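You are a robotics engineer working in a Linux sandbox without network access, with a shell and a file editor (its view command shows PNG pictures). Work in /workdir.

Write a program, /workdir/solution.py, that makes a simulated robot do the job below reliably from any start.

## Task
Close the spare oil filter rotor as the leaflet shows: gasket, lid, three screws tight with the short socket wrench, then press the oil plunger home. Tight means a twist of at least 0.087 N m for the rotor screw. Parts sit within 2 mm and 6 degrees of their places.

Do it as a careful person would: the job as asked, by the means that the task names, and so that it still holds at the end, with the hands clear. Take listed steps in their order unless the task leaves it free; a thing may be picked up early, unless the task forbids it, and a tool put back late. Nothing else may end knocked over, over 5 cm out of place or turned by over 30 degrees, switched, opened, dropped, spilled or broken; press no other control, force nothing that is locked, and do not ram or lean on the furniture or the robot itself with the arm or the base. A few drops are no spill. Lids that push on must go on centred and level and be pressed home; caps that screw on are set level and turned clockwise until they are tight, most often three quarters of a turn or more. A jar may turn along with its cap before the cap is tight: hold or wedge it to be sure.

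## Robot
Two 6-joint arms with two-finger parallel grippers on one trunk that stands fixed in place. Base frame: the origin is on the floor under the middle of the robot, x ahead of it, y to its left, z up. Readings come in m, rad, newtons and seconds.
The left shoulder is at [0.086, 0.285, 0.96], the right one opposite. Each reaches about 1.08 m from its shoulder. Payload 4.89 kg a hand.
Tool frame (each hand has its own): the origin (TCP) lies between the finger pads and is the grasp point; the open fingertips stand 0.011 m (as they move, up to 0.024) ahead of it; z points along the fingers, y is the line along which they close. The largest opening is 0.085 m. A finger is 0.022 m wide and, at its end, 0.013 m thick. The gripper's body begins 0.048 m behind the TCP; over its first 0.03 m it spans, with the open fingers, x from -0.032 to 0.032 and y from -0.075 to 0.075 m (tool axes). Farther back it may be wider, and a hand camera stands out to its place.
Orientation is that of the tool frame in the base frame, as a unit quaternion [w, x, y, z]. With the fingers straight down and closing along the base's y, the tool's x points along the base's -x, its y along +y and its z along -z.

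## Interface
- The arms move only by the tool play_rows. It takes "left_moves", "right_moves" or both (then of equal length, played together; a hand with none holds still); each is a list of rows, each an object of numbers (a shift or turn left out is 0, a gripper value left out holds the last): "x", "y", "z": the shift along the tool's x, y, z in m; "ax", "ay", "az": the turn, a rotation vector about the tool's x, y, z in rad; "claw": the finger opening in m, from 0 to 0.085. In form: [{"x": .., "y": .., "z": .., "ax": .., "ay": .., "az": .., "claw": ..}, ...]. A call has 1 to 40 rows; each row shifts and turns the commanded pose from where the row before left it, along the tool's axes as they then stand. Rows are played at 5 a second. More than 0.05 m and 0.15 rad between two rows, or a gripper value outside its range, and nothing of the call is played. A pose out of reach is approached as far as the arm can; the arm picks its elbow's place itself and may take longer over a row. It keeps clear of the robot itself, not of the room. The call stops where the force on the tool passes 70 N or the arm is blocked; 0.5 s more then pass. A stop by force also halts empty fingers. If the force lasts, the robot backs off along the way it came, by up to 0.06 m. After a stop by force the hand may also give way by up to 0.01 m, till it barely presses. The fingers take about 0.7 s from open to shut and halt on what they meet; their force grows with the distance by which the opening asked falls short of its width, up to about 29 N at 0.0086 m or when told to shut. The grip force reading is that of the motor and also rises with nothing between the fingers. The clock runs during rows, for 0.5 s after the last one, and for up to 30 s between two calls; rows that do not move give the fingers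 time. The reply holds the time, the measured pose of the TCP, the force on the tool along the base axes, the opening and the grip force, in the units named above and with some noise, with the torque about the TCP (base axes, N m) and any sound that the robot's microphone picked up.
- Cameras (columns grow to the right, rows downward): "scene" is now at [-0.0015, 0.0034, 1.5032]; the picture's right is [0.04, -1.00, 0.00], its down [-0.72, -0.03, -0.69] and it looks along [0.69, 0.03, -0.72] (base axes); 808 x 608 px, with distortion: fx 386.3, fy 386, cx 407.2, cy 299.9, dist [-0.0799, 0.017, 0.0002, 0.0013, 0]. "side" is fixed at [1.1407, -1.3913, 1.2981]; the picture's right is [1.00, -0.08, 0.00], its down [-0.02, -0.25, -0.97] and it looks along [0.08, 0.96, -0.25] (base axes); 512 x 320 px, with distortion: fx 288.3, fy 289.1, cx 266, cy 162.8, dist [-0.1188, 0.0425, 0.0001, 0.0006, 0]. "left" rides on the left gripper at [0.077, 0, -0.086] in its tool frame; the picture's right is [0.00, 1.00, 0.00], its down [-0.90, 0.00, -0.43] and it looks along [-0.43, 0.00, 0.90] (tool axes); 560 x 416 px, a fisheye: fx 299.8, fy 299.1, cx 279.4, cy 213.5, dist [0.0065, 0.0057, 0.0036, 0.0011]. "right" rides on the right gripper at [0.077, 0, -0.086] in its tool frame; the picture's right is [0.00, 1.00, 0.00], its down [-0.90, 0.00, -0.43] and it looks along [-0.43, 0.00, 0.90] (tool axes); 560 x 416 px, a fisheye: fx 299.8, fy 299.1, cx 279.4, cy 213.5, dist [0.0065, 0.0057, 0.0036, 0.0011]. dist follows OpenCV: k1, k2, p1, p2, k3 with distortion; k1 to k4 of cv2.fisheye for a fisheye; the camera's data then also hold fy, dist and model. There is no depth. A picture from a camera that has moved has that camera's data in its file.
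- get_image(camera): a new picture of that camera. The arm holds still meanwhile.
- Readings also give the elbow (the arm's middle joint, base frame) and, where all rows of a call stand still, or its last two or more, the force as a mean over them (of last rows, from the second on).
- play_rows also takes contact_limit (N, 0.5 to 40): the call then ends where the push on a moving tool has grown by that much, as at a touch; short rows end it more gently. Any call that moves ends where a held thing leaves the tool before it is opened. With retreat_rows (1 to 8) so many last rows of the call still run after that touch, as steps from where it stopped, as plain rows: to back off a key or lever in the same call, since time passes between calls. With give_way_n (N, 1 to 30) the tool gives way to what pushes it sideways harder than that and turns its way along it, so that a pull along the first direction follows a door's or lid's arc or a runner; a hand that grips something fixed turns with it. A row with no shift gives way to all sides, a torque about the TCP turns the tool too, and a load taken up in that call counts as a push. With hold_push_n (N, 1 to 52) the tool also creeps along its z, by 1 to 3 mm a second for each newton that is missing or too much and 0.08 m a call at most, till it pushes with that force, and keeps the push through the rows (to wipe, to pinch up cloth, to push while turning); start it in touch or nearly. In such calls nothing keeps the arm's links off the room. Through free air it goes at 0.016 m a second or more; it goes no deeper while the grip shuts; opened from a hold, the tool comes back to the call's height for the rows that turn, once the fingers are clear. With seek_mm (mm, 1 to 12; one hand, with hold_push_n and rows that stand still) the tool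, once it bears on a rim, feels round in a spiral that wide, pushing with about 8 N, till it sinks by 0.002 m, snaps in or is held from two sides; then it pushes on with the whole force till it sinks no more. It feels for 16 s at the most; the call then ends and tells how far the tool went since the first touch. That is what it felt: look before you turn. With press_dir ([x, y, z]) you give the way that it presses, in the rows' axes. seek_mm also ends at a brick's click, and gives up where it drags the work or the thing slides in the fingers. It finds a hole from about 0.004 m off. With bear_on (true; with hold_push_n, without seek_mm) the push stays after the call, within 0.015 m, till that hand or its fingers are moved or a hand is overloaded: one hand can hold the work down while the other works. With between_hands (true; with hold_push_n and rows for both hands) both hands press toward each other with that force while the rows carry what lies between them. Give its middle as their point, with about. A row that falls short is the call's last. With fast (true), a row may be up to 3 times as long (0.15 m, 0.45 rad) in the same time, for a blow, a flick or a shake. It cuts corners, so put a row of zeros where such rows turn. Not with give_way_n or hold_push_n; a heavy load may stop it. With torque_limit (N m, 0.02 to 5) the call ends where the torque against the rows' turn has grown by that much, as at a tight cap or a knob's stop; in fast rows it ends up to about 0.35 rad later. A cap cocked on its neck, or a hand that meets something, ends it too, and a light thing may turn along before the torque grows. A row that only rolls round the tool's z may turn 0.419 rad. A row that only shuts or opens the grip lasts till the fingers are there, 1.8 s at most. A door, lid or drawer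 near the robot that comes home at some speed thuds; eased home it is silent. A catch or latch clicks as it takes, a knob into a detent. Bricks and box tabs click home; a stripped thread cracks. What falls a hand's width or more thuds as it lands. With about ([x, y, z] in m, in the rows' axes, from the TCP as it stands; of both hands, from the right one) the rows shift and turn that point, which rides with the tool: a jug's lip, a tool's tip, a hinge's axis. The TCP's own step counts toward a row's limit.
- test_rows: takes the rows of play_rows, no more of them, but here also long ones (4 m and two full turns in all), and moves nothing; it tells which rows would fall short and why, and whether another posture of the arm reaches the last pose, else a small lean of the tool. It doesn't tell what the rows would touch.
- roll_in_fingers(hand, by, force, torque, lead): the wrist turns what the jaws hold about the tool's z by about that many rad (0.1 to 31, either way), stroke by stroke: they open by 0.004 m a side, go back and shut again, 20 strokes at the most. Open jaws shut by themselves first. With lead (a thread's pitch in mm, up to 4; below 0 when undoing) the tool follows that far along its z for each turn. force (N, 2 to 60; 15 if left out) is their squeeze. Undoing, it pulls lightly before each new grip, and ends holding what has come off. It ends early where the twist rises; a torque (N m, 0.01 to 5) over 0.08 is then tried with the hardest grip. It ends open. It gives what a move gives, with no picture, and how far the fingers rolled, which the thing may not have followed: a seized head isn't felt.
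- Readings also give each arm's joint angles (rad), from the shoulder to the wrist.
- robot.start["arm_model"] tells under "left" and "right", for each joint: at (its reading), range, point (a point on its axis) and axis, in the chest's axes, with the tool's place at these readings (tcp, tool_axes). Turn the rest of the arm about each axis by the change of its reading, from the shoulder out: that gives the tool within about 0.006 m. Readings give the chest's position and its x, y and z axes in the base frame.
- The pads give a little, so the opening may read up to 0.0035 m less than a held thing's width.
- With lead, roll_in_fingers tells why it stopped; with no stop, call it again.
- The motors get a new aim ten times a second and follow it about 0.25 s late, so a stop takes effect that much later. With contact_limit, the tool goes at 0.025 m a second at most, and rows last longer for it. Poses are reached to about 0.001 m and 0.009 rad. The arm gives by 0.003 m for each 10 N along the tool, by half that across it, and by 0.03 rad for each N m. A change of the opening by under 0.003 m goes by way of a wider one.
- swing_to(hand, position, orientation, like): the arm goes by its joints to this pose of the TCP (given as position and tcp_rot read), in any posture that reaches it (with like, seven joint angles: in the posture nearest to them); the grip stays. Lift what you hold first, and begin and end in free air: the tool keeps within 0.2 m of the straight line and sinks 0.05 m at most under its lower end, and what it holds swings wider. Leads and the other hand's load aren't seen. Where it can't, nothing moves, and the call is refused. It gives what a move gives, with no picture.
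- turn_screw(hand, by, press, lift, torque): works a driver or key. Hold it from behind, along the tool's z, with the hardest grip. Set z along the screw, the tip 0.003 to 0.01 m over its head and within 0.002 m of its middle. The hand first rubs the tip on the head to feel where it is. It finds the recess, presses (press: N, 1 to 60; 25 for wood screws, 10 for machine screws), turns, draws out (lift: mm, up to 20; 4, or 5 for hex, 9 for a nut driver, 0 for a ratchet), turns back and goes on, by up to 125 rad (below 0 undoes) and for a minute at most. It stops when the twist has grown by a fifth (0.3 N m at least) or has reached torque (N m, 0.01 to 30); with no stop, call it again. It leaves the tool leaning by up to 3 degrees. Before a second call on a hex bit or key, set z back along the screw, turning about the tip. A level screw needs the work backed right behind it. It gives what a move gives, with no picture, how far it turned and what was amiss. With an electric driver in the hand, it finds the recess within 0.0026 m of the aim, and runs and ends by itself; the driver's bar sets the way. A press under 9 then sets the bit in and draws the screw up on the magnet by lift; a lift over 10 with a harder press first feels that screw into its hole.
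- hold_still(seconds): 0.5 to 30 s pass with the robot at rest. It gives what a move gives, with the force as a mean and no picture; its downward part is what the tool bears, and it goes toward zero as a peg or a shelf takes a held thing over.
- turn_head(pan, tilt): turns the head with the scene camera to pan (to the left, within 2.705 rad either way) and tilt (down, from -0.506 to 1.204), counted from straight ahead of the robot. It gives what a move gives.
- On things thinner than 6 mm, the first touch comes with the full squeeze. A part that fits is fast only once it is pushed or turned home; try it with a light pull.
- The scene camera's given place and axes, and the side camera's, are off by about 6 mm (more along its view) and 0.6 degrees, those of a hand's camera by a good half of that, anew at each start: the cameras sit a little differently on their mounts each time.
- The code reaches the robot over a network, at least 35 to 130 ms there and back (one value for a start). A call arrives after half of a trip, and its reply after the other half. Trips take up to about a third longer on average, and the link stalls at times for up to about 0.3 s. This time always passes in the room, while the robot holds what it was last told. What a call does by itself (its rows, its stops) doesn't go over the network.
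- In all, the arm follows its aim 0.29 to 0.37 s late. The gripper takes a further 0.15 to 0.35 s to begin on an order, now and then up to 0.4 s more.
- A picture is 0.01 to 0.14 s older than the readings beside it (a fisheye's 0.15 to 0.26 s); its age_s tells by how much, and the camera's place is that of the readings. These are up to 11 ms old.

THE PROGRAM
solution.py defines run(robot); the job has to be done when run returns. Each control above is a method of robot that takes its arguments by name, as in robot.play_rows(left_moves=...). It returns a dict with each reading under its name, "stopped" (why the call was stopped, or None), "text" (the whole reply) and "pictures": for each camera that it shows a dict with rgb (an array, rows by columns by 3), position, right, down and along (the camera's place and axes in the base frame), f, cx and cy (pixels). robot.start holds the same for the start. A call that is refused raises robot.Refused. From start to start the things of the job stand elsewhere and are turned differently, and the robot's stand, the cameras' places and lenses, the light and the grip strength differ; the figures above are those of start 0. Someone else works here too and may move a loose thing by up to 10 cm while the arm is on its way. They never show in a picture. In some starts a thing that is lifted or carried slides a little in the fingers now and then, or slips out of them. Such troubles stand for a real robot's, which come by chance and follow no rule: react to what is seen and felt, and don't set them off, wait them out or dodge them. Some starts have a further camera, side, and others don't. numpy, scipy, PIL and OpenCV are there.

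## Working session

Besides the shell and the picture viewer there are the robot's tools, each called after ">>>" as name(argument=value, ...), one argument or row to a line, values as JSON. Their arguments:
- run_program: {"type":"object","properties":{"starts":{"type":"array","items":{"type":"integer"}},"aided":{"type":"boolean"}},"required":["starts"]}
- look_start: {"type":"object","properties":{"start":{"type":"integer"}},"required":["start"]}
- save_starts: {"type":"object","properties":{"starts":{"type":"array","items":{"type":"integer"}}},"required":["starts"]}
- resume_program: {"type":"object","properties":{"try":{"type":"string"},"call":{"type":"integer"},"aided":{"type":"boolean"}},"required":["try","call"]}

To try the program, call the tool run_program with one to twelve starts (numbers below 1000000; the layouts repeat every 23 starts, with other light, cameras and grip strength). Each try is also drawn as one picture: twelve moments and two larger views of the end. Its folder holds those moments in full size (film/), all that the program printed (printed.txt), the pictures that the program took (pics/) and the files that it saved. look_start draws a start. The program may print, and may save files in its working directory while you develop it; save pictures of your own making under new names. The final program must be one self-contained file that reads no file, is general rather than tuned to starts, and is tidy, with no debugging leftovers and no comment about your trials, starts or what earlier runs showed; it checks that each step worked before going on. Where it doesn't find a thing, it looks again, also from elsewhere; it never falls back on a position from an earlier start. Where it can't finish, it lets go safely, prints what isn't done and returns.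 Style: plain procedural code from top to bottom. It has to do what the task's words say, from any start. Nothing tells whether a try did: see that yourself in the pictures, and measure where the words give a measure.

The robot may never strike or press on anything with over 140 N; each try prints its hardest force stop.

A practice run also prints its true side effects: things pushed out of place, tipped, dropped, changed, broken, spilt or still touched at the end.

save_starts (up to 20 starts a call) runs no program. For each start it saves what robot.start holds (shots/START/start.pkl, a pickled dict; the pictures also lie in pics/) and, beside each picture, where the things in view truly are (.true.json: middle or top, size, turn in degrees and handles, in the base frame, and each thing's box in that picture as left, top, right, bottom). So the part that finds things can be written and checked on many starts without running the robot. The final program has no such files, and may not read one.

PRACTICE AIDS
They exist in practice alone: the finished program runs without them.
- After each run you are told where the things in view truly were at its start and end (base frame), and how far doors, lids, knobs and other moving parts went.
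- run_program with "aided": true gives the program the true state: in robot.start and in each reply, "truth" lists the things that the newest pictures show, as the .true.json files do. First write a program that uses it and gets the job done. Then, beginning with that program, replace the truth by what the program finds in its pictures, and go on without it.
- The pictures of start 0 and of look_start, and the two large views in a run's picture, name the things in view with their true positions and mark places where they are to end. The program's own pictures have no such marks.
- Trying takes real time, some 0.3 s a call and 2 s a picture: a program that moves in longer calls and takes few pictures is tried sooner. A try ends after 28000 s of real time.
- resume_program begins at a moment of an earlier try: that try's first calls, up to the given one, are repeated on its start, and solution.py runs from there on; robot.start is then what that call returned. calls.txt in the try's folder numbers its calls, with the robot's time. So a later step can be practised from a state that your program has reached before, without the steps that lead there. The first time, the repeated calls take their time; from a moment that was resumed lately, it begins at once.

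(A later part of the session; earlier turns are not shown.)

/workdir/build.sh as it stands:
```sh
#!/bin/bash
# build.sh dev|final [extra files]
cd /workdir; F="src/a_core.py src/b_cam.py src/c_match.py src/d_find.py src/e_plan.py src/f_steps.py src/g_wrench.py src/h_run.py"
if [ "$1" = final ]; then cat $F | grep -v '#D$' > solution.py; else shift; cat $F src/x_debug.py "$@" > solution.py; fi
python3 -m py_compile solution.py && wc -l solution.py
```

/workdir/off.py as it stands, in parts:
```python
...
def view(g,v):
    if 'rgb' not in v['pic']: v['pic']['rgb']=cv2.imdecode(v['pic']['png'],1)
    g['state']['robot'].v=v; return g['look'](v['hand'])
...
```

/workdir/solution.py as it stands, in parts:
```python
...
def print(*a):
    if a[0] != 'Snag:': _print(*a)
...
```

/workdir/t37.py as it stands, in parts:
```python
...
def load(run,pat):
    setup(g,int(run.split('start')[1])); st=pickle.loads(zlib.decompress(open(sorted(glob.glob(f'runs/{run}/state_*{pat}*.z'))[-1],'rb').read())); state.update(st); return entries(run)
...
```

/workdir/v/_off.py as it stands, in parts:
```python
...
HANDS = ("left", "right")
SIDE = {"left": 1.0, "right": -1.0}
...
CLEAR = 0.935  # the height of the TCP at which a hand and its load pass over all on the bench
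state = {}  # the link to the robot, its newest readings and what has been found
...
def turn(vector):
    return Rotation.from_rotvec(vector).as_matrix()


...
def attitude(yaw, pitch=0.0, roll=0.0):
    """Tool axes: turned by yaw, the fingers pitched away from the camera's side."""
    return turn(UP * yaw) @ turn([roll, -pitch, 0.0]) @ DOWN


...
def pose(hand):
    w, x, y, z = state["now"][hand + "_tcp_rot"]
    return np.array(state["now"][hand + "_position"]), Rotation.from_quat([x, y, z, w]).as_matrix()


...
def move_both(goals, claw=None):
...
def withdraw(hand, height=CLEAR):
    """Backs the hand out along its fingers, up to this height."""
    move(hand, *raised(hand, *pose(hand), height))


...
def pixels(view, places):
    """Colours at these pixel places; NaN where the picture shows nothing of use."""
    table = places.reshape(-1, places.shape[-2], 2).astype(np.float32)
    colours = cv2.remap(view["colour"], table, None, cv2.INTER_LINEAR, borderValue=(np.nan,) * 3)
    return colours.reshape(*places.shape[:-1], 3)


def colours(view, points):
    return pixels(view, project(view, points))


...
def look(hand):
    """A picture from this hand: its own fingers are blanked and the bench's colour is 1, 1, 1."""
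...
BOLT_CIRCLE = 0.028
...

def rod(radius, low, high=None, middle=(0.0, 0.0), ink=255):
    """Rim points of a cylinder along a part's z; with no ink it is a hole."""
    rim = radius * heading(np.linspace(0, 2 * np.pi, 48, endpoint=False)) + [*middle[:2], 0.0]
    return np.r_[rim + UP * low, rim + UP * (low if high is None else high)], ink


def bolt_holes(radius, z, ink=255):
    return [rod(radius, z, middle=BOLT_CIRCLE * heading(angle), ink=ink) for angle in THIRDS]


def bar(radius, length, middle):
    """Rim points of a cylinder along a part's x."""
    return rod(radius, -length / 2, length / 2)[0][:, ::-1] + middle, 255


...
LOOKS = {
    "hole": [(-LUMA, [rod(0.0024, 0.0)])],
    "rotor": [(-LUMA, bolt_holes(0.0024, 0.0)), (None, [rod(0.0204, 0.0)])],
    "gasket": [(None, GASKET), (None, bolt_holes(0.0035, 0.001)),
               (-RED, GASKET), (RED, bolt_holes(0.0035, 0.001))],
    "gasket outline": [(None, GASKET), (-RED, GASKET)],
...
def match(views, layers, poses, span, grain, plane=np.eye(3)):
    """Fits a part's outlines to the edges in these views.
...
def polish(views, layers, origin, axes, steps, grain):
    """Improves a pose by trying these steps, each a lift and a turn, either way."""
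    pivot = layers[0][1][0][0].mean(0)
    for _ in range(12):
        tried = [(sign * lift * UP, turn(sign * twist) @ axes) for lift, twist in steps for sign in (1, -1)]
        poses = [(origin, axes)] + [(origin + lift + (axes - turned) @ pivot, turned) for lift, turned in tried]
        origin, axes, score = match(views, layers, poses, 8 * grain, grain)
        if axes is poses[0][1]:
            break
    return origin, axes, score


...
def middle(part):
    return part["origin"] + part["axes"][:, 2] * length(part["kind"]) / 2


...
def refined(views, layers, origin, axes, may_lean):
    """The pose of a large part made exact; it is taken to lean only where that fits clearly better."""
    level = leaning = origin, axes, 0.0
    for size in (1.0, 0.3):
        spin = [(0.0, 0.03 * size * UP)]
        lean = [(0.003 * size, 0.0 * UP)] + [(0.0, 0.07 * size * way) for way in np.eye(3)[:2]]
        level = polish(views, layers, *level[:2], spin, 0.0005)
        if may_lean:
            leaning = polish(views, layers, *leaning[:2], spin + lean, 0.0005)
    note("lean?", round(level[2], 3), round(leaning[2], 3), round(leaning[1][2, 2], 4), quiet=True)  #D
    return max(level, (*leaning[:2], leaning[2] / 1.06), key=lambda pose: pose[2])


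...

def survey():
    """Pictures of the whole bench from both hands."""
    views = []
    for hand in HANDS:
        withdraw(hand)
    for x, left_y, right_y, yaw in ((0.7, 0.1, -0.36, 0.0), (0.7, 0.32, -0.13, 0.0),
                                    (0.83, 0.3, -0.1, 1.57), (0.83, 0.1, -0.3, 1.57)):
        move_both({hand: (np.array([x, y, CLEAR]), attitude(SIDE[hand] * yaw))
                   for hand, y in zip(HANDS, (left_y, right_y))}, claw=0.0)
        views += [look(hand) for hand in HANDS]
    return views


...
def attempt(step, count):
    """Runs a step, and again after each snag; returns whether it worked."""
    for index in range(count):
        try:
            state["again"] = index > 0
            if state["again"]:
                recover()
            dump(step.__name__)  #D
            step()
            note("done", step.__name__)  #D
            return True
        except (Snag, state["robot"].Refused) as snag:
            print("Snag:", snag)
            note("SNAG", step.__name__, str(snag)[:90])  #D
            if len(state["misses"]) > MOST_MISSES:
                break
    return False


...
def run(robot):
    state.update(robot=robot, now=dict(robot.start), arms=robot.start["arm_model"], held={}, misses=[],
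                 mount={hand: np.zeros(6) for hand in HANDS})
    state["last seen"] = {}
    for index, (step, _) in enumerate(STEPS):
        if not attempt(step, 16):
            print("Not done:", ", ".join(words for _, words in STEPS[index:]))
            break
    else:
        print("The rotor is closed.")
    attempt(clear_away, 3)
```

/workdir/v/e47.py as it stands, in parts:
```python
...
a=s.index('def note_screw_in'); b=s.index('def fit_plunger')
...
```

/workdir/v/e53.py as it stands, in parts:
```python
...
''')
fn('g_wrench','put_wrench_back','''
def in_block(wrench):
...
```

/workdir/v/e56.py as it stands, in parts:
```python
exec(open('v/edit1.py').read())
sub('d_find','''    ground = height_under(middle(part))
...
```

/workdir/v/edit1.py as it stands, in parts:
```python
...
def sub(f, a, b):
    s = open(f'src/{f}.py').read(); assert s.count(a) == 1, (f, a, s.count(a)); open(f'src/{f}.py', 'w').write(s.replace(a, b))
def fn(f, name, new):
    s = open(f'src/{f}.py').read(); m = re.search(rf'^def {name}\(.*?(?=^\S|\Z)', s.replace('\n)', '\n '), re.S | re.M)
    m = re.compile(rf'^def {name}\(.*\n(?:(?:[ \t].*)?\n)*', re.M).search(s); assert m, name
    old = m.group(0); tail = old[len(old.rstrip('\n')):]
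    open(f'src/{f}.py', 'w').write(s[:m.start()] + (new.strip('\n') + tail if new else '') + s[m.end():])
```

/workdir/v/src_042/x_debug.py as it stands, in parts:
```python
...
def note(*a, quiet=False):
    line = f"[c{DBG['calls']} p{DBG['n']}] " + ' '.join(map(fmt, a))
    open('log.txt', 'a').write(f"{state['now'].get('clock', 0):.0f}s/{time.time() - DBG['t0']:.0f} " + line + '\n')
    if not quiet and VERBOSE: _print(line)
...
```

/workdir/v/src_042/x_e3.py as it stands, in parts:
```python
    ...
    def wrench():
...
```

```bash
cd /workdir; cat gl.sh; for s in 100 108; do echo == $s; grep -v -E "settle|candidate|check |stroke|torque|lean\?|still_there|carry|plan " runs/042_start$s/log.txt | cut -c1-150 | head -70; done
```

```text
#!/bin/bash
# gl.sh dir from to [extra-exclude]: log between calls
awk -v a=$2 -v b=$3 '{match($0,/\[c[0-9]+/); c=substr($0,RSTART+2,RLENGTH-2)+0; if(c>=a&&c<=b) print}' runs/$1/log.txt | grep -v -E "candidate|settle|on edge|lean\?|carry |] rotor ${4:+|$4}" | sed -E 's/^[0-9]+s\/[0-9]+ //; s/; the commanded.*//; s/stopped stopped in/stop/; s/the force on the tool changed by as much as was asked/touch/; s/truth-est //' | cut -c1-150
== 100
57s/130 [c39 p18] calibrate 41 0.2506
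79s/194 [c49 p21] done study_bench
79s/194 [c49 p21] rotor [0.7345,-0.0295,0.792] 0.0425 [('g', 0.42), ('l', 0.54), ('w', 0.38), ('p', 0.7), ('s', 0.62), ('s', 0.61), ('s', 0.61)]
103s/216 [c58 p22] shut gasket 73.6 [0.23,-0.19,-0.9]
109s/228 [c62 p23] in hand gasket [-0.21,0.13,0.0] -0.0573 0.475
118s/240 [c69 p24] laid gasket [0.21,0.32] 0.35 0.62
118s/240 [c69 p24] done fit_gasket
131s/253 [c77 p25] shut lid 20.5 [-0.11,0.58,-0.31]
136s/262 [c81 p26] in hand lid [0.1,0.07,-0.0] -0.2865 0.447
141s/269 [c83 p26] stopped stopped in row 12 (left hand): the force on the tool changed by as much as was asked; the commanded pose now l
141s/269 [c83 p26] touch lid [0.0,0.0] [0.14,0.75,0.4]
143s/276 [c86 p27] laid lid [0.47,0.94] 0.75 0.59
143s/276 [c86 p27] done fit_lid
163s/299 [c95 p28] shut screw 9.2 [-0.51,0.1,-0.2]
168s/302 [c99 p28] shut screw 8.3 [-0.04,0.44,-0.3]
183s/325 [c105 p28] stopped stopped in row 3 (right hand): it sank and bears again, or is held from two sides; the commanded pose is now t
183s/325 [c105 p28] seek screw [0.16,-0.63,-0.3] 3 (right hand): it sank and bears again, or is held from two side
184s/326 [c106 p28] stopped stopped in row 3 (right hand): the force on the tool changed by as much as was asked; the commanded pose now l
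187s/330 [c109 p29] in hole? [-0.46,-0.03] 0.57 0.6
187s/330 [c109 p29] screw done
206s/356 [c119 p30] shut screw 8.3 [-0.76,0.49,0.21]
220s/375 [c124 p30] stopped stopped in row 3 (left hand): it sank and bears again, or is held from two sides; the commanded pose is now th
220s/375 [c124 p30] seek screw [0.34,0.17,-0.2]  3 (left hand): it sank and bears again, or is held from two side
221s/377 [c125 p30] stopped stopped in row 4 (left hand): the force on the tool changed by as much as was asked; the commanded pose now li
224s/382 [c128 p31] in hole? [-0.16,-0.06] 0.64 0.78
224s/382 [c128 p31] screw done
269s/451 [c151 p38] search screw [0.7355,-0.2343,0.7424] [0.0,0.95,0.33] 0.6584 False
286s/471 [c161 p39] shut screw 16.1 [0.07,-0.37,-0.52]
311s/512 [c165 p39] stopped stopped in row 22 (right hand): the force on the tool changed by as much as was asked; the commanded pose now 
314s/514 [c167 p39] set aside screw [0.7246,-0.344,0.7424]
330s/537 [c176 p42] search screw [0.7244,-0.3444,0.7469] [0.98,-0.0,-0.17] 0.5548 False
345s/553 [c184 p43] shut screw 4.5 [0.53,-0.04,-0.37]
357s/575 [c191 p45] inspect screw [0.56,-0.0,1.5] -4.0107 0.34
379s/601 [c200 p45] shut screw 9.2 [0.15,0.25,0.28]
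384s/607 [c204 p45] shut screw 7.6 [0.05,0.26,0.09]
388s/611 [c206 p45] handed over 0.0076
400s/635 [c212 p47] inspect screw [0.12,0.0,-2.1] 2.7502 0.22
418s/660 [c218 p47] stopped stopped in row 3 (left hand): it sank and bears again, or is held from two sides; the commanded pose is now th
418s/660 [c218 p47] seek screw [0.18,-0.33,1.12]  3 (left hand): it sank and bears again, or is held from two side
419s/662 [c219 p47] stopped stopped in row 4 (left hand): the force on the tool changed by as much as was asked; the commanded pose now li
422s/668 [c222 p48] in hole? [-0.39,-0.16] 0.55 0.78
422s/668 [c222 p48] screw done
422s/668 [c222 p48] done fit_screws
442s/685 [c230 p49] shut wrench 8.6 [0.44,0.06,0.4]
455s/709 [c237 p51] inspect wrench [1.39,0.0,1.66] 0.0 0.4
882s/1571 [c410 p51] done tighten_screws
900s/1605 [c420 p54] mouth [-0.11,-0.39,36.0] 1.0749
918s/1636 [c425 p54] stopped stopped in row 3 (right hand): it sank and bears again, or is held from two sides; the commanded pose is now t
918s/1636 [c425 p54] seek wrench [1.57,-2.19,25.64] 3 (right hand): it sank and bears again, or is held from two side
924s/1646 [c426 p54] stopped stopped in row 3 (right hand): it sank and bears again, or is held from two sides; the commanded pose is now t
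924s/1646 [c426 p54] seek wrench [0.94,-2.63,-2.24] 3 (right hand): it sank and bears again, or is held from two side
927s/1650 [c429 p55] hub [1.22,-0.43,0.0] 0.4881
927s/1650 [c429 p55] done put_wrench_back
950s/1675 [c438 p56] shut plunger 14.8 [0.27,-0.06,-0.4]
965s/1699 [c444 p56] stopped stopped in row 3 (right hand): it sank and bears again, or is held from two sides; the commanded pose is now t
965s/1699 [c444 p56] sound ['heard: snap']
965s/1699 [c444 p56] seek plunger [-0.67,-0.41,-0.9] 3 (right hand): it sank and bears again, or is held from two side
965s/1699 [c444 p56] plunger down [-0.67,-0.41,-0.9]
974s/1712 [c450 p57] plunger pressed -0.6 [-4.5,-2.7,20.5]
975s/1715 [c452 p58] snapshot plunger set
975s/1715 [c452 p58] done fit_plunger
981s/1719 [c455 p58] done clear_away
981s/1719 [c455 p58] end
== 108
57s/123 [c39 p18] calibrate 34 0.2477
80s/219 [c49 p21] done study_bench
80s/219 [c49 p21] rotor [0.7857,0.1195,0.792] -0.0305 [('g', 0.39), ('l', 0.68), ('w', 0.38), ('p', 0.75), ('s', 0.59), ('s', 0.58), ('s', 0.49)]
105s/245 [c56 p22] shut gasket 73.9 [-0.07,0.3,0.1]
113s/260 [c60 p23] in hand gasket [-1.42,1.04,-0.0] -0.4584 0.304
122s/273 [c67 p24] laid gasket [-0.48,0.73] -1.53 0.61
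122s/273 [c67 p24] done fit_gasket
137s/290 [c76 p25] shut lid 20.4 [-0.14,-0.55,0.2]
142s/302 [c80 p26] in hand lid [-0.08,-0.83,-0.01] -0.7448 0.471
147s/311 [c83 p26] stopped stopped in row 11 (left hand): the force on the tool changed by as much as was asked; the commanded pose now l
147s/311 [c83 p26] touch lid [0.0,0.0] [-0.35,-1.24,0.31]
150s/319 [c86 p27] laid lid [0.15,-0.84] -1.13 0.61
150s/319 [c86 p27] done fit_lid
173s/353 [c98 p28] shut screw 8.1 [0.01,0.16,0.6]
187s/372 [c106 p28] stopped stopped in row 3 (left hand): it sank and bears again, or is held from two sides; the commanded pose is now th
187s/372 [c106 p28] seek screw [0.27,0.01,0.0]  3 (left hand): it sank and bears again, or is held from two side
188s/374 [c107 p28] stopped stopped in row 3 (left hand): the force on the tool changed by as much as was asked; the commanded pose now li
191s/379 [c110 p29] in hole? [-0.38,-0.25] 0.67 0.74
191s/379 [c110 p29] screw done
211s/410 [c119 p30] shut screw 8.1 [0.4,0.65,-0.1]
225s/433 [c126 p30] stopped stopped in row 3 (right hand): it sank and bears again, or is held from two sides; the commanded pose is now t
225s/433 [c126 p30] seek screw [0.06,0.09,0.8] 3 (right hand): it sank and bears again, or is held from two side
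227s/435 [c127 p30] stopped stopped in row 4 (right hand): the force on the tool changed by as much as was asked; the commanded pose now l
229s/439 [c130 p31] in hole? [-0.44,0.07] 0.65 0.76
229s/439 [c130 p31] screw done
246s/458 [c138 p32] shut screw 8.0 [-0.39,0.26,0.1]
264s/483 [c146 p32] stopped stopped in row 3 (left hand): it sank and bears again, or is held from two sides; the commanded pose is now th
264s/483 [c146 p32] seek screw [-0.26,0.92,1.23]  3 (left hand): it sank and bears again, or is held from two side
266s/486 [c147 p32] stopped stopped in row 3 (left hand): the force on the tool changed by as much as was asked; the commanded pose now li
268s/491 [c150 p33] in hole? [0.18,-0.21] 0.58 0.67
268s/491 [c150 p33] screw done
268s/491 [c150 p33] done fit_screws
289s/511 [c160 p34] shut wrench 8.8 [0.35,-0.62,-0.5]
302s/540 [c167 p36] inspect wrench [-2.94,-0.04,11.39] 0.0 0.45
491s/894 [c231 p38] inspect wrench [0.67,-0.0,0.07] 0.1719 0.39
771s/1480 [c335 p40] inspect wrench [-0.51,0.0,-0.3] -0.3438 0.4
959s/1919 [c421 p40] done tighten_screws
975s/1943 [c431 p43] mouth [-0.36,0.07,36.0] 1.0638
992s/1965 [c436 p43] stopped stopped in row 3 (right hand): it sank and bears again, or is held from two sides; the commanded pose is now t
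992s/1965 [c436 p43] seek wrench [0.55,1.17,26.71] 3 (right hand): it sank and bears again, or is held from two side
1000s/1974 [c437 p43] stopped stopped in row 3 (right hand): it sank and bears again, or is held from two sides; the commanded pose is now t
1000s/1974 [c437 p43] seek wrench [0.14,1.03,-1.29] 3 (right hand): it sank and bears again, or is held from two side
1003s/1977 [c440 p44] hub [1.8,0.16,0.0] 0.4704
1003s/1977 [c440 p44] done put_wrench_back
1020s/1992 [c449 p45] shut plunger 15.1 [0.27,0.15,0.2]
1030s/2006 [c454 p45] stopped stopped in row 3 (left hand): it sank and bears again, or is held from two sides; the commanded pose is now th
1030s/2006 [c454 p45] sound ['heard: snap']
1030s/2006 [c454 p45] seek plunger [-0.73,0.98,-0.44]  3 (left hand): it sank and bears again, or is held from two side
1030s/2006 [c454 p45] plunger down [-0.73,0.98,-0.44]
1040s/2018 [c460 p46] plunger pressed -0.9 [-4.6,2.0,19.6]
1041s/2021 [c462 p47] snapshot plunger set
1041s/2021 [c462 p47] done fit_plunger
1046s/2025 [c465 p47] done clear_away
1046s/2025 [c465 p47] end
```

```bash
cd /workdir; grep -E "stroke|wrench height|inspect wrench|torque" runs/042_start108/log.txt | grep -v stopped | cut -c1-130; echo; for s in 100 101 102 103 104 105 106 107 108 109 110 111; do echo $s $(grep -c "] stroke" runs/042_start$s/log.txt) strokes, $(grep -c "inspect wrench" runs/042_start$s/log.txt) inspects; done
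```

```text
302s/540 [c167 p36] inspect wrench [-2.94,-0.04,11.39] 0.0 0.45
326s/583 [c176 p36] stroke -0.6 [-1.31,-0.71,-6.64] [-0.1,0.23,0.02] False
341s/615 [c180 p36] stroke -1.0 [-1.31,-0.68,-6.92] [-0.19,0.07,0.0] False
357s/644 [c185 p36] stroke -1.0 [-1.82,-1.09,-2.34] [-0.14,0.2,0.01] False
374s/677 [c190 p36] stroke -1.6 [-1.03,0.08,-2.01] [-0.1,0.13,0.04] False
391s/706 [c196 p36] stroke -1.9 [-1.95,-0.95,-2.9] [-0.06,0.13,0.0] False
409s/738 [c203 p36] stroke -2.1 [-1.12,-0.59,-7.84] [-0.31,0.25,0.02] False
424s/767 [c207 p36] stroke -2.5 [-1.77,-1.06,-3.83] [-0.26,0.21,-0.03] False
441s/802 [c213 p36] stroke -2.7 [-1.23,-0.63,-8.74] [-0.05,0.24,0.02] False
457s/836 [c218 p36] stroke -3.1 [-0.93,-0.25,-3.24] [-0.07,0.06,0.0] False
472s/861 [c222 p36] stroke -3.5 [-1.75,-1.0,-4.53] [-0.05,0.09,0.02] False
491s/894 [c231 p38] inspect wrench [0.67,-0.0,0.07] 0.1719 0.39
514s/940 [c239 p38] stroke -3.9 [-0.94,-0.23,-9.69] [-0.04,0.13,-0.01] False
531s/977 [c245 p38] stroke -3.8 [-0.78,-0.19,-9.88] [-0.11,0.27,0.03] False
548s/1017 [c250 p38] stroke -4.2 [-1.54,-0.52,-5.74] [-0.15,0.13,-0.02] False
568s/1068 [c259 p38] torque 0.16 0.09 1.922 False
574s/1084 [c264 p38] torque 0.25 0.13 2.059 False
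579s/1103 [c269 p38] torque 0.31 0.23 2.199 True
580s/1107 [c270 p38] stroke -4.8 [-0.52,-0.03,-10.29] [-0.02,0.09,-0.13] True
605s/1153 [c279 p38] stroke -1.2 [-1.17,-0.49,-2.09] [-0.02,0.06,0.01] False
620s/1183 [c283 p38] stroke -1.6 [-1.36,-0.39,-2.69] [-0.08,0.21,-0.02] False
636s/1213 [c288 p38] stroke -2.1 [-1.2,-0.8,-2.8] [0.03,0.17,-0.02] False
652s/1240 [c293 p38] stroke -2.5 [-0.73,-0.04,-2.89] [-0.04,0.02,0.02] False
668s/1271 [c298 p38] stroke -2.9 [-1.16,-0.23,-7.4] [-0.01,0.19,-0.01] False
686s/1304 [c304 p38] stroke -3.2 [-1.27,-0.55,-4.29] [0.02,0.17,0.03] False
703s/1340 [c310 p38] stroke -3.5 [-0.61,0.34,-3.88] [-0.1,0.01,0.02] False
720s/1375 [c316 p38] stroke -4.0 [-0.8,-0.4,-10.2] [-0.05,0.26,0.04] False
736s/1410 [c321 p38] stroke -4.5 [-1.07,-0.19,-10.59] [-0.19,0.27,-0.03] False
752s/1446 [c326 p38] stroke -4.1 [-1.05,-0.57,-9.79] [-0.06,0.12,-0.01] False
771s/1480 [c335 p40] inspect wrench [-0.51,0.0,-0.3] -0.3438 0.4
799s/1532 [c348 p40] torque 0.19 0.07 2.213 False
805s/1545 [c353 p40] torque 0.21 0.07 2.353 False
810s/1559 [c358 p40] torque 0.28 0.13 2.491 False
816s/1577 [c363 p40] torque 0.43 0.23 2.627 True
817s/1580 [c364 p40] stroke -4.2 [-0.9,-0.38,-10.91] [0.02,0.18,-0.01] True
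841s/1626 [c372 p40] stroke -1.3 [-1.07,-0.24,-2.35] [-0.13,0.17,0.02] False
856s/1665 [c376 p40] stroke -1.9 [-1.14,-0.46,-3.26] [-0.16,0.1,-0.02] False
871s/1714 [c380 p40] stroke -2.6 [-1.2,-0.43,-8.77] [-0.06,0.25,-0.02] False
886s/1762 [c384 p40] stroke -3.2 [-1.04,-0.32,-4.17] [-0.09,0.2,0.01] False
904s/1804 [c390 p40] stroke -3.8 [-0.77,0.6,-4.39] [-0.05,0.0,0.0] False
919s/1835 [c394 p40] stroke -4.6 [-1.17,-0.28,-5.56] [-0.1,0.17,0.03] False
939s/1876 [c404 p40] torque 0.19 0.07 1.768 False
945s/1888 [c409 p40] torque 0.21 0.09 1.909 False
951s/1900 [c414 p40] torque 0.27 0.07 2.049 False
956s/1912 [c419 p40] torque 0.3 0.12 2.192 True
957s/1917 [c420 p40] stroke -4.4 [-0.46,-0.51,-11.16] [-0.01,0.0,-0.05] True

100 21 strokes, 1 inspects
101 24 strokes, 1 inspects
102 22 strokes, 1 inspects
103 27 strokes, 1 inspects
104 21 strokes, 1 inspects
105 21 strokes, 1 inspects
106 21 strokes, 1 inspects
107 21 strokes, 2 inspects
108 32 strokes, 3 inspects
109 23 strokes, 1 inspects
110 21 strokes, 1 inspects
111 21 strokes, 1 inspects
```

```bash
cd /workdir; ./build.sh final; awk 'length>118 {print FILENAME": "FNR": "length}' solution.py | head -30; python3 -m pyflakes solution.py 2>&1 | head; cat > t56.py <<'E'
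import ast,re,collections
src=open('solution.py').read(); tree=ast.parse(src)
names=collections.Counter(n.id for n in ast.walk(tree) if isinstance(n,ast.Name) and isinstance(n.ctx,ast.Load))
for n in tree.body:
    if isinstance(n,ast.FunctionDef):
        if not names[n.name]: print('unused fn',n.name)
        loads={m.id for m in ast.walk(n) if isinstance(m,ast.Name) and isinstance(m.ctx,ast.Load)}
        stores={m.id for m in ast.walk(n) if isinstance(m,ast.Name) and isinstance(m.ctx,ast.Store)}|{a.arg for m in ast.walk(n) if isinstance(m,ast.arguments) for a in m.args}
        u=stores-loads-{'_'}
        if u: print(n.name,'unused',u)
        glob={t.name for t in tree.body if isinstance(t,ast.FunctionDef)}
        if stores&glob: print(n.name,'shadows',stores&glob)
    if isinstance(n,ast.Assign):
        for t in n.targets:
            for m in ast.walk(t):
                if isinstance(m,ast.Name) and not names[m.id]: print('unused const',m.id)
print(collections.Counter(re.findall(r'state\["([a-z ]+)"\]',src)))
E
python3 t56.py; grep -n '"wrench hub"\|"block"\|"gasket outline"\|"stray screw"\|"rotor"\]:\|LOOKS\["' solution.py | cut -c1-100 | head -30
```

```text
1834 solution.py
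python3.13: No module named pyflakes
pixels shadows {'colours'}
rod shadows {'middle'}
bar shadows {'middle', 'length'}
polish shadows {'twist'}
refined shadows {'pose', 'spin'}
still_there shadows {'spin'}
as_laid shadows {'spin'}
in_line shadows {'spin'}
line_up shadows {'spin'}
fit_lid shadows {'spin'}
put_wrench_back unused {'hub'}
unused fn run
Counter({'held': 40, 'parts': 24, 'rotor': 20, 'arms': 8, 'now': 6, 'heights': 6, 'last seen': 6, 'again': 5, 'misses': 4, 'block': 4, 'mount': 3, 'robot': 2})
378:    "gasket outline": [(None, GASKET), (-RED, GASKET)],
386:    "stray screw": [(BLUE - LIGHT, SCREW_HEAD)],
392:    "block": [(-LUMA, [rod(0.0075, 0.0)])],
393:    "wrench hub": [(None, [rod(0.0051, 0.1253)])],
498:    rough = [match([view], LOOKS["rotor"], spun(place, np.eye(3), np.pi / 3, 0.07), 0.014, 0.000
507:                found, _, score = match([view], LOOKS["hole"], [(hole, np.eye(3))], span, 0.0001
735:        if "block" in state and gap(place, state["block"][0]) > 0.05:
775:    return LOOKS["stray screw" if "stray" in part else part["kind"] + " outline" * bool(fallen(p
809:            origin, axes, fit = match(close, LOOKS["stray screw"], poses, 0.007, 0.0004)
821:            origin, axes, fit = match(close, LOOKS["gasket outline"], poses, 0.012, 0.0008)
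823:                origin, axes, fit = refined(close, LOOKS["gasket outline"], origin, axes, True)
953:    state["block"] = state["parts"][-1]["origin"], state["parts"][-1]["axes"]
1481:    layers = LOOKS["wrench hub"] if kind == "wrench" and not fallen(part) else look_of(part)
1608:    origin, _, fit = match(views, LOOKS["screw"], [(hole, np.eye(3))], 0.003, 0.0003)
1609:    bare = match(views, LOOKS["hole"], [(at_height(hole, LID_TOP), np.eye(3))], 0.002, 0.0003)[
1753:    origin, axes = state["block"]
1762:    origin, axes = state["block"]
1764:    mouth, _, fit = match(views, LOOKS["block"], [(at_height(origin, BLOCK_TOP), axes)], 0.008,
1768:    hub, _, fit = match(wrench["views"], LOOKS["wrench hub"], [seat], 0.008, 0.0003)
```

```bash
cd /workdir; cat v/edit1.py; cat > v/e57.py <<'E'
exec(open('v/edit1.py').read())
import re
sub('b_cam','''    colours = cv2.remap(view["colour"], table, None, cv2.INTER_LINEAR, borderValue=(np.nan,) * 3)
    return colours.reshape(*places.shape[:-1], 3)''','''    values = cv2.remap(view["colour"], table, None, cv2.INTER_LINEAR, borderValue=(np.nan,) * 3)
    return values.reshape(*places.shape[:-1], 3)''')
sub('c_match','def rod(radius, low, high=None, middle=(0.0, 0.0), ink=255):','def rod(radius, low, high=None, centre=(0.0, 0.0), ink=255):')
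sub('c_match','[*middle[:2], 0.0]','[*centre[:2], 0.0]')
sub('c_match','middle=BOLT_CIRCLE','centre=BOLT_CIRCLE')
sub('c_match','def bar(radius, length, middle):','def bar(radius, span, centre):')
sub('c_match','rod(radius, -length / 2, length / 2)[0][:, ::-1] + middle, 255','rod(radius, -span / 2, span / 2)[0][:, ::-1] + centre, 255')
sub('c_match','turn(sign * twist) @ axes) for lift, twist in steps','turn(sign * angle) @ axes) for lift, angle in steps')
sub('d_find','key=lambda pose: pose[2])','key=lambda option: option[2])')
s=open('src/g_wrench.py').read(); s=re.sub(r'\bspin\(', 'crank(', s); open('src/g_wrench.py','w').write(s)
sub('g_wrench','''    hub, _, fit = match(wrench["views"], LOOKS["wrench hub"], [seat], 0.008, 0.0003)
    note("hub", (hub - seat[0]) * 1e3, fit)  #D
    if fit < 0.28:''','''    note("hub", match(wrench["views"], LOOKS["wrench hub"], [seat], 0.008, 0.0003)[2])  #D
    if match(wrench["views"], LOOKS["wrench hub"], [seat], 0.008, 0.0003)[2] < 0.28:''')
fn('d_find','survey','''def survey():
    """Pictures of the whole bench from both hands; each new survey looks from other places than the last."""
    views, offset = [], next(state["survey offsets"])
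    for hand in HANDS:
        withdraw(hand)
    for x, left_y, right_y, yaw in ((0.7, 0.1, -0.36, 0.0), (0.7, 0.32, -0.13, 0.0),
                                    (0.83, 0.3, -0.1, 1.57), (0.83, 0.1, -0.3, 1.57)):
        move_both({hand: (np.array([x, y, CLEAR]) + offset, attitude(SIDE[hand] * yaw))
                   for hand, y in zip(HANDS, (left_y, right_y))}, claw=0.0)
        views += [look(hand) for hand in HANDS]
    return views
''')
sub('h_run','''    state["last seen"] = {}
''','''    state["last seen"] = {}
    state["survey offsets"] = itertools.cycle(SURVEY_OFFSETS)
''')
sub('d_find','''def survey():''','''SURVEY_OFFSETS = (0.0, 0.0, 0.0), (-0.01, 0.03, 0.0), (-0.03, -0.04, 0.0)


def survey():''')
E
grep -n "state\['last seen'\]\|last seen" src/x_*.py | cut -c1-140; cat src/x_res.py
```

```text
import re
def sub(f, a, b):
    s = open(f'src/{f}.py').read(); assert s.count(a) == 1, (f, a, s.count(a)); open(f'src/{f}.py', 'w').write(s.replace(a, b))
def fn(f, name, new):
    s = open(f'src/{f}.py').read(); m = re.search(rf'^def {name}\(.*?(?=^\S|\Z)', s.replace('\n)', '\n '), re.S | re.M)
    m = re.compile(rf'^def {name}\(.*\n(?:(?:[ \t].*)?\n)*', re.M).search(s); assert m, name
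    old = m.group(0); tail = old[len(old.rstrip('\n')):]
    open(f'src/{f}.py', 'w').write(s[:m.start()] + (new.strip('\n') + tail if new else '') + s[m.end():])
src/x_drop.py:5:    state["last seen"] = {}
src/x_drop.py:19:            n = DBG['n']; views = views_around(goal[0]); state['last seen'][kind] = goal[0]
src/x_e3.py:12:    state["last seen"] = {}
src/x_e6.py:26:        yield from (g for g in _grips_for(part) if not (MODE['band'] and 'gasket' in state['last seen'] and not misses_at(par
src/x_e7.py:3:    state['parts'] = [p for p in state['parts'] if p['kind'] != 'gasket']; state['last seen']['gasket'] = np.array([0.693, -0.
src/x_e7.py:5:    attempt(prep, 6); c = search('gasket', state['last seen']['gasket'])['origin']; hand = nearest_hand(c)


def entries(path):
    out = []
    with open(path, 'rb') as f:
        while True:
            try: out.append(pickle.load(f))
            except EOFError: return out
class Replay:
    def get_image(self, camera):
        v = self.v; p, R = v['pose']; q = Rotation.from_matrix(R).as_quat(); h = v['hand']
        return {'pictures': {h: dict(v['pic'], rgb=cv2.imdecode(v['pic']['png'], 1))}, h + '_position': p, h + '_tcp_rot': [q[3], *q[:3]], h + '_gripper_width': v['opening']}
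def restore(robot, folder, call, now=None):
    """State as dumped at this call of an earlier try."""
    import zlib, glob
    global order
    state.update(pickle.loads(zlib.decompress(open(glob.glob(f'/workdir/runs/{folder}/state_{call:04d}_*.z')[0], 'rb').read())))
    E = entries(f'/workdir/runs/{folder}/pics.pkl'); keep, order = order, _order
    state.update(robot=Replay(), now={})
    for p in state['parts']:
        views = []
        for i in p['views']:
            if i < len(E): state['robot'].v = E[i]; views.append(dict(_look(E[i]['hand']), index=i))
        p['views'] = views
    order = keep; DBG['calls'] = now or call; DBG['base'] = 10000
    state.update(robot=robot, now=dict(robot.start)); state['now'].setdefault('chest position', state['chest'])
def go_on(first, last=None, count=5):
    names = [s.__name__ for s, _ in STEPS]
    for step, words in STEPS[names.index(first):names.index(last) + 1 if last else None]:
        if not attempt(step, count): print('Not done:', words); break
    attempt(clear_away, 3)
def run(robot):
    try: experiment(robot)
    except Quit as q: note('QUIT', str(q)); print('QUIT', q)
    except Exception: note('CRASH', traceback.format_exc()); print(traceback.format_exc()[-400:])
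    note('end'); print(sum('SNAG' in l for l in open('log.txt')), 'snags')
```

```bash
cd /workdir; python3 v/e57.py; cat > t57.py <<'E'
import json,glob,numpy as np
for s in range(23):
    f=sorted(glob.glob(f'shots/{s}/**/*scene*.true.json',recursive=True))
    if not f: print(s,'none'); continue
    d=json.load(open(f[0])); d=d if isinstance(d,list) else d.get('things',d)
    out=[]
    for t in d:
        if 'leaf' in t['name']: out.append((np.round(t.get('centre',t.get('top')),3).tolist(), np.round(t['size'],3).tolist(), t.get('yaw')))
    print(s,out)
E
python3 t57.py
```

```text
0 []
1 []
2 []
3 [([0.966, 0.065, 0.873], [0.42, 0.193, 0.265], -93.0)]
4 []
5 []
6 [([0.976, -0.57, 0.873], [0.42, 0.193, 0.265], -90.0)]
7 []
8 []
9 []
10 [([0.976, -0.47, 0.873], [0.42, 0.193, 0.265], -90.0)]
11 []
12 []
13 []
14 []
15 [([0.944, -0.171, 0.873], [0.42, 0.193, 0.265], -88.0)]
16 []
17 [([0.961, 0.016, 0.873], [0.42, 0.193, 0.265], -87.0)]
18 []
19 []
20 [([0.948, -0.022, 0.873], [0.42, 0.193, 0.265], -85.0)]
21 []
22 []
```

```bash
cd /workdir; cat > v/e58.py <<'E'
exec(open('v/edit1.py').read())
sub('h_run','''        except (Snag, state["robot"].Refused) as snag:
            print("Snag:", snag)
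            note("SNAG", step.__name__, str(snag)[:90])  #D
''','''        except (Snag, state["robot"].Refused, ValueError, LookupError, cv2.error) as snag:
            print("Snag:", snag)
            note("SNAG", step.__name__, str(snag)[:90], "" if isinstance(snag, Snag) else "CRASH " + traceback.format_exc())  #D
''')
E
python3 v/e58.py; ./build.sh dev src/x_e6.py
```

```text
1997 solution.py
```

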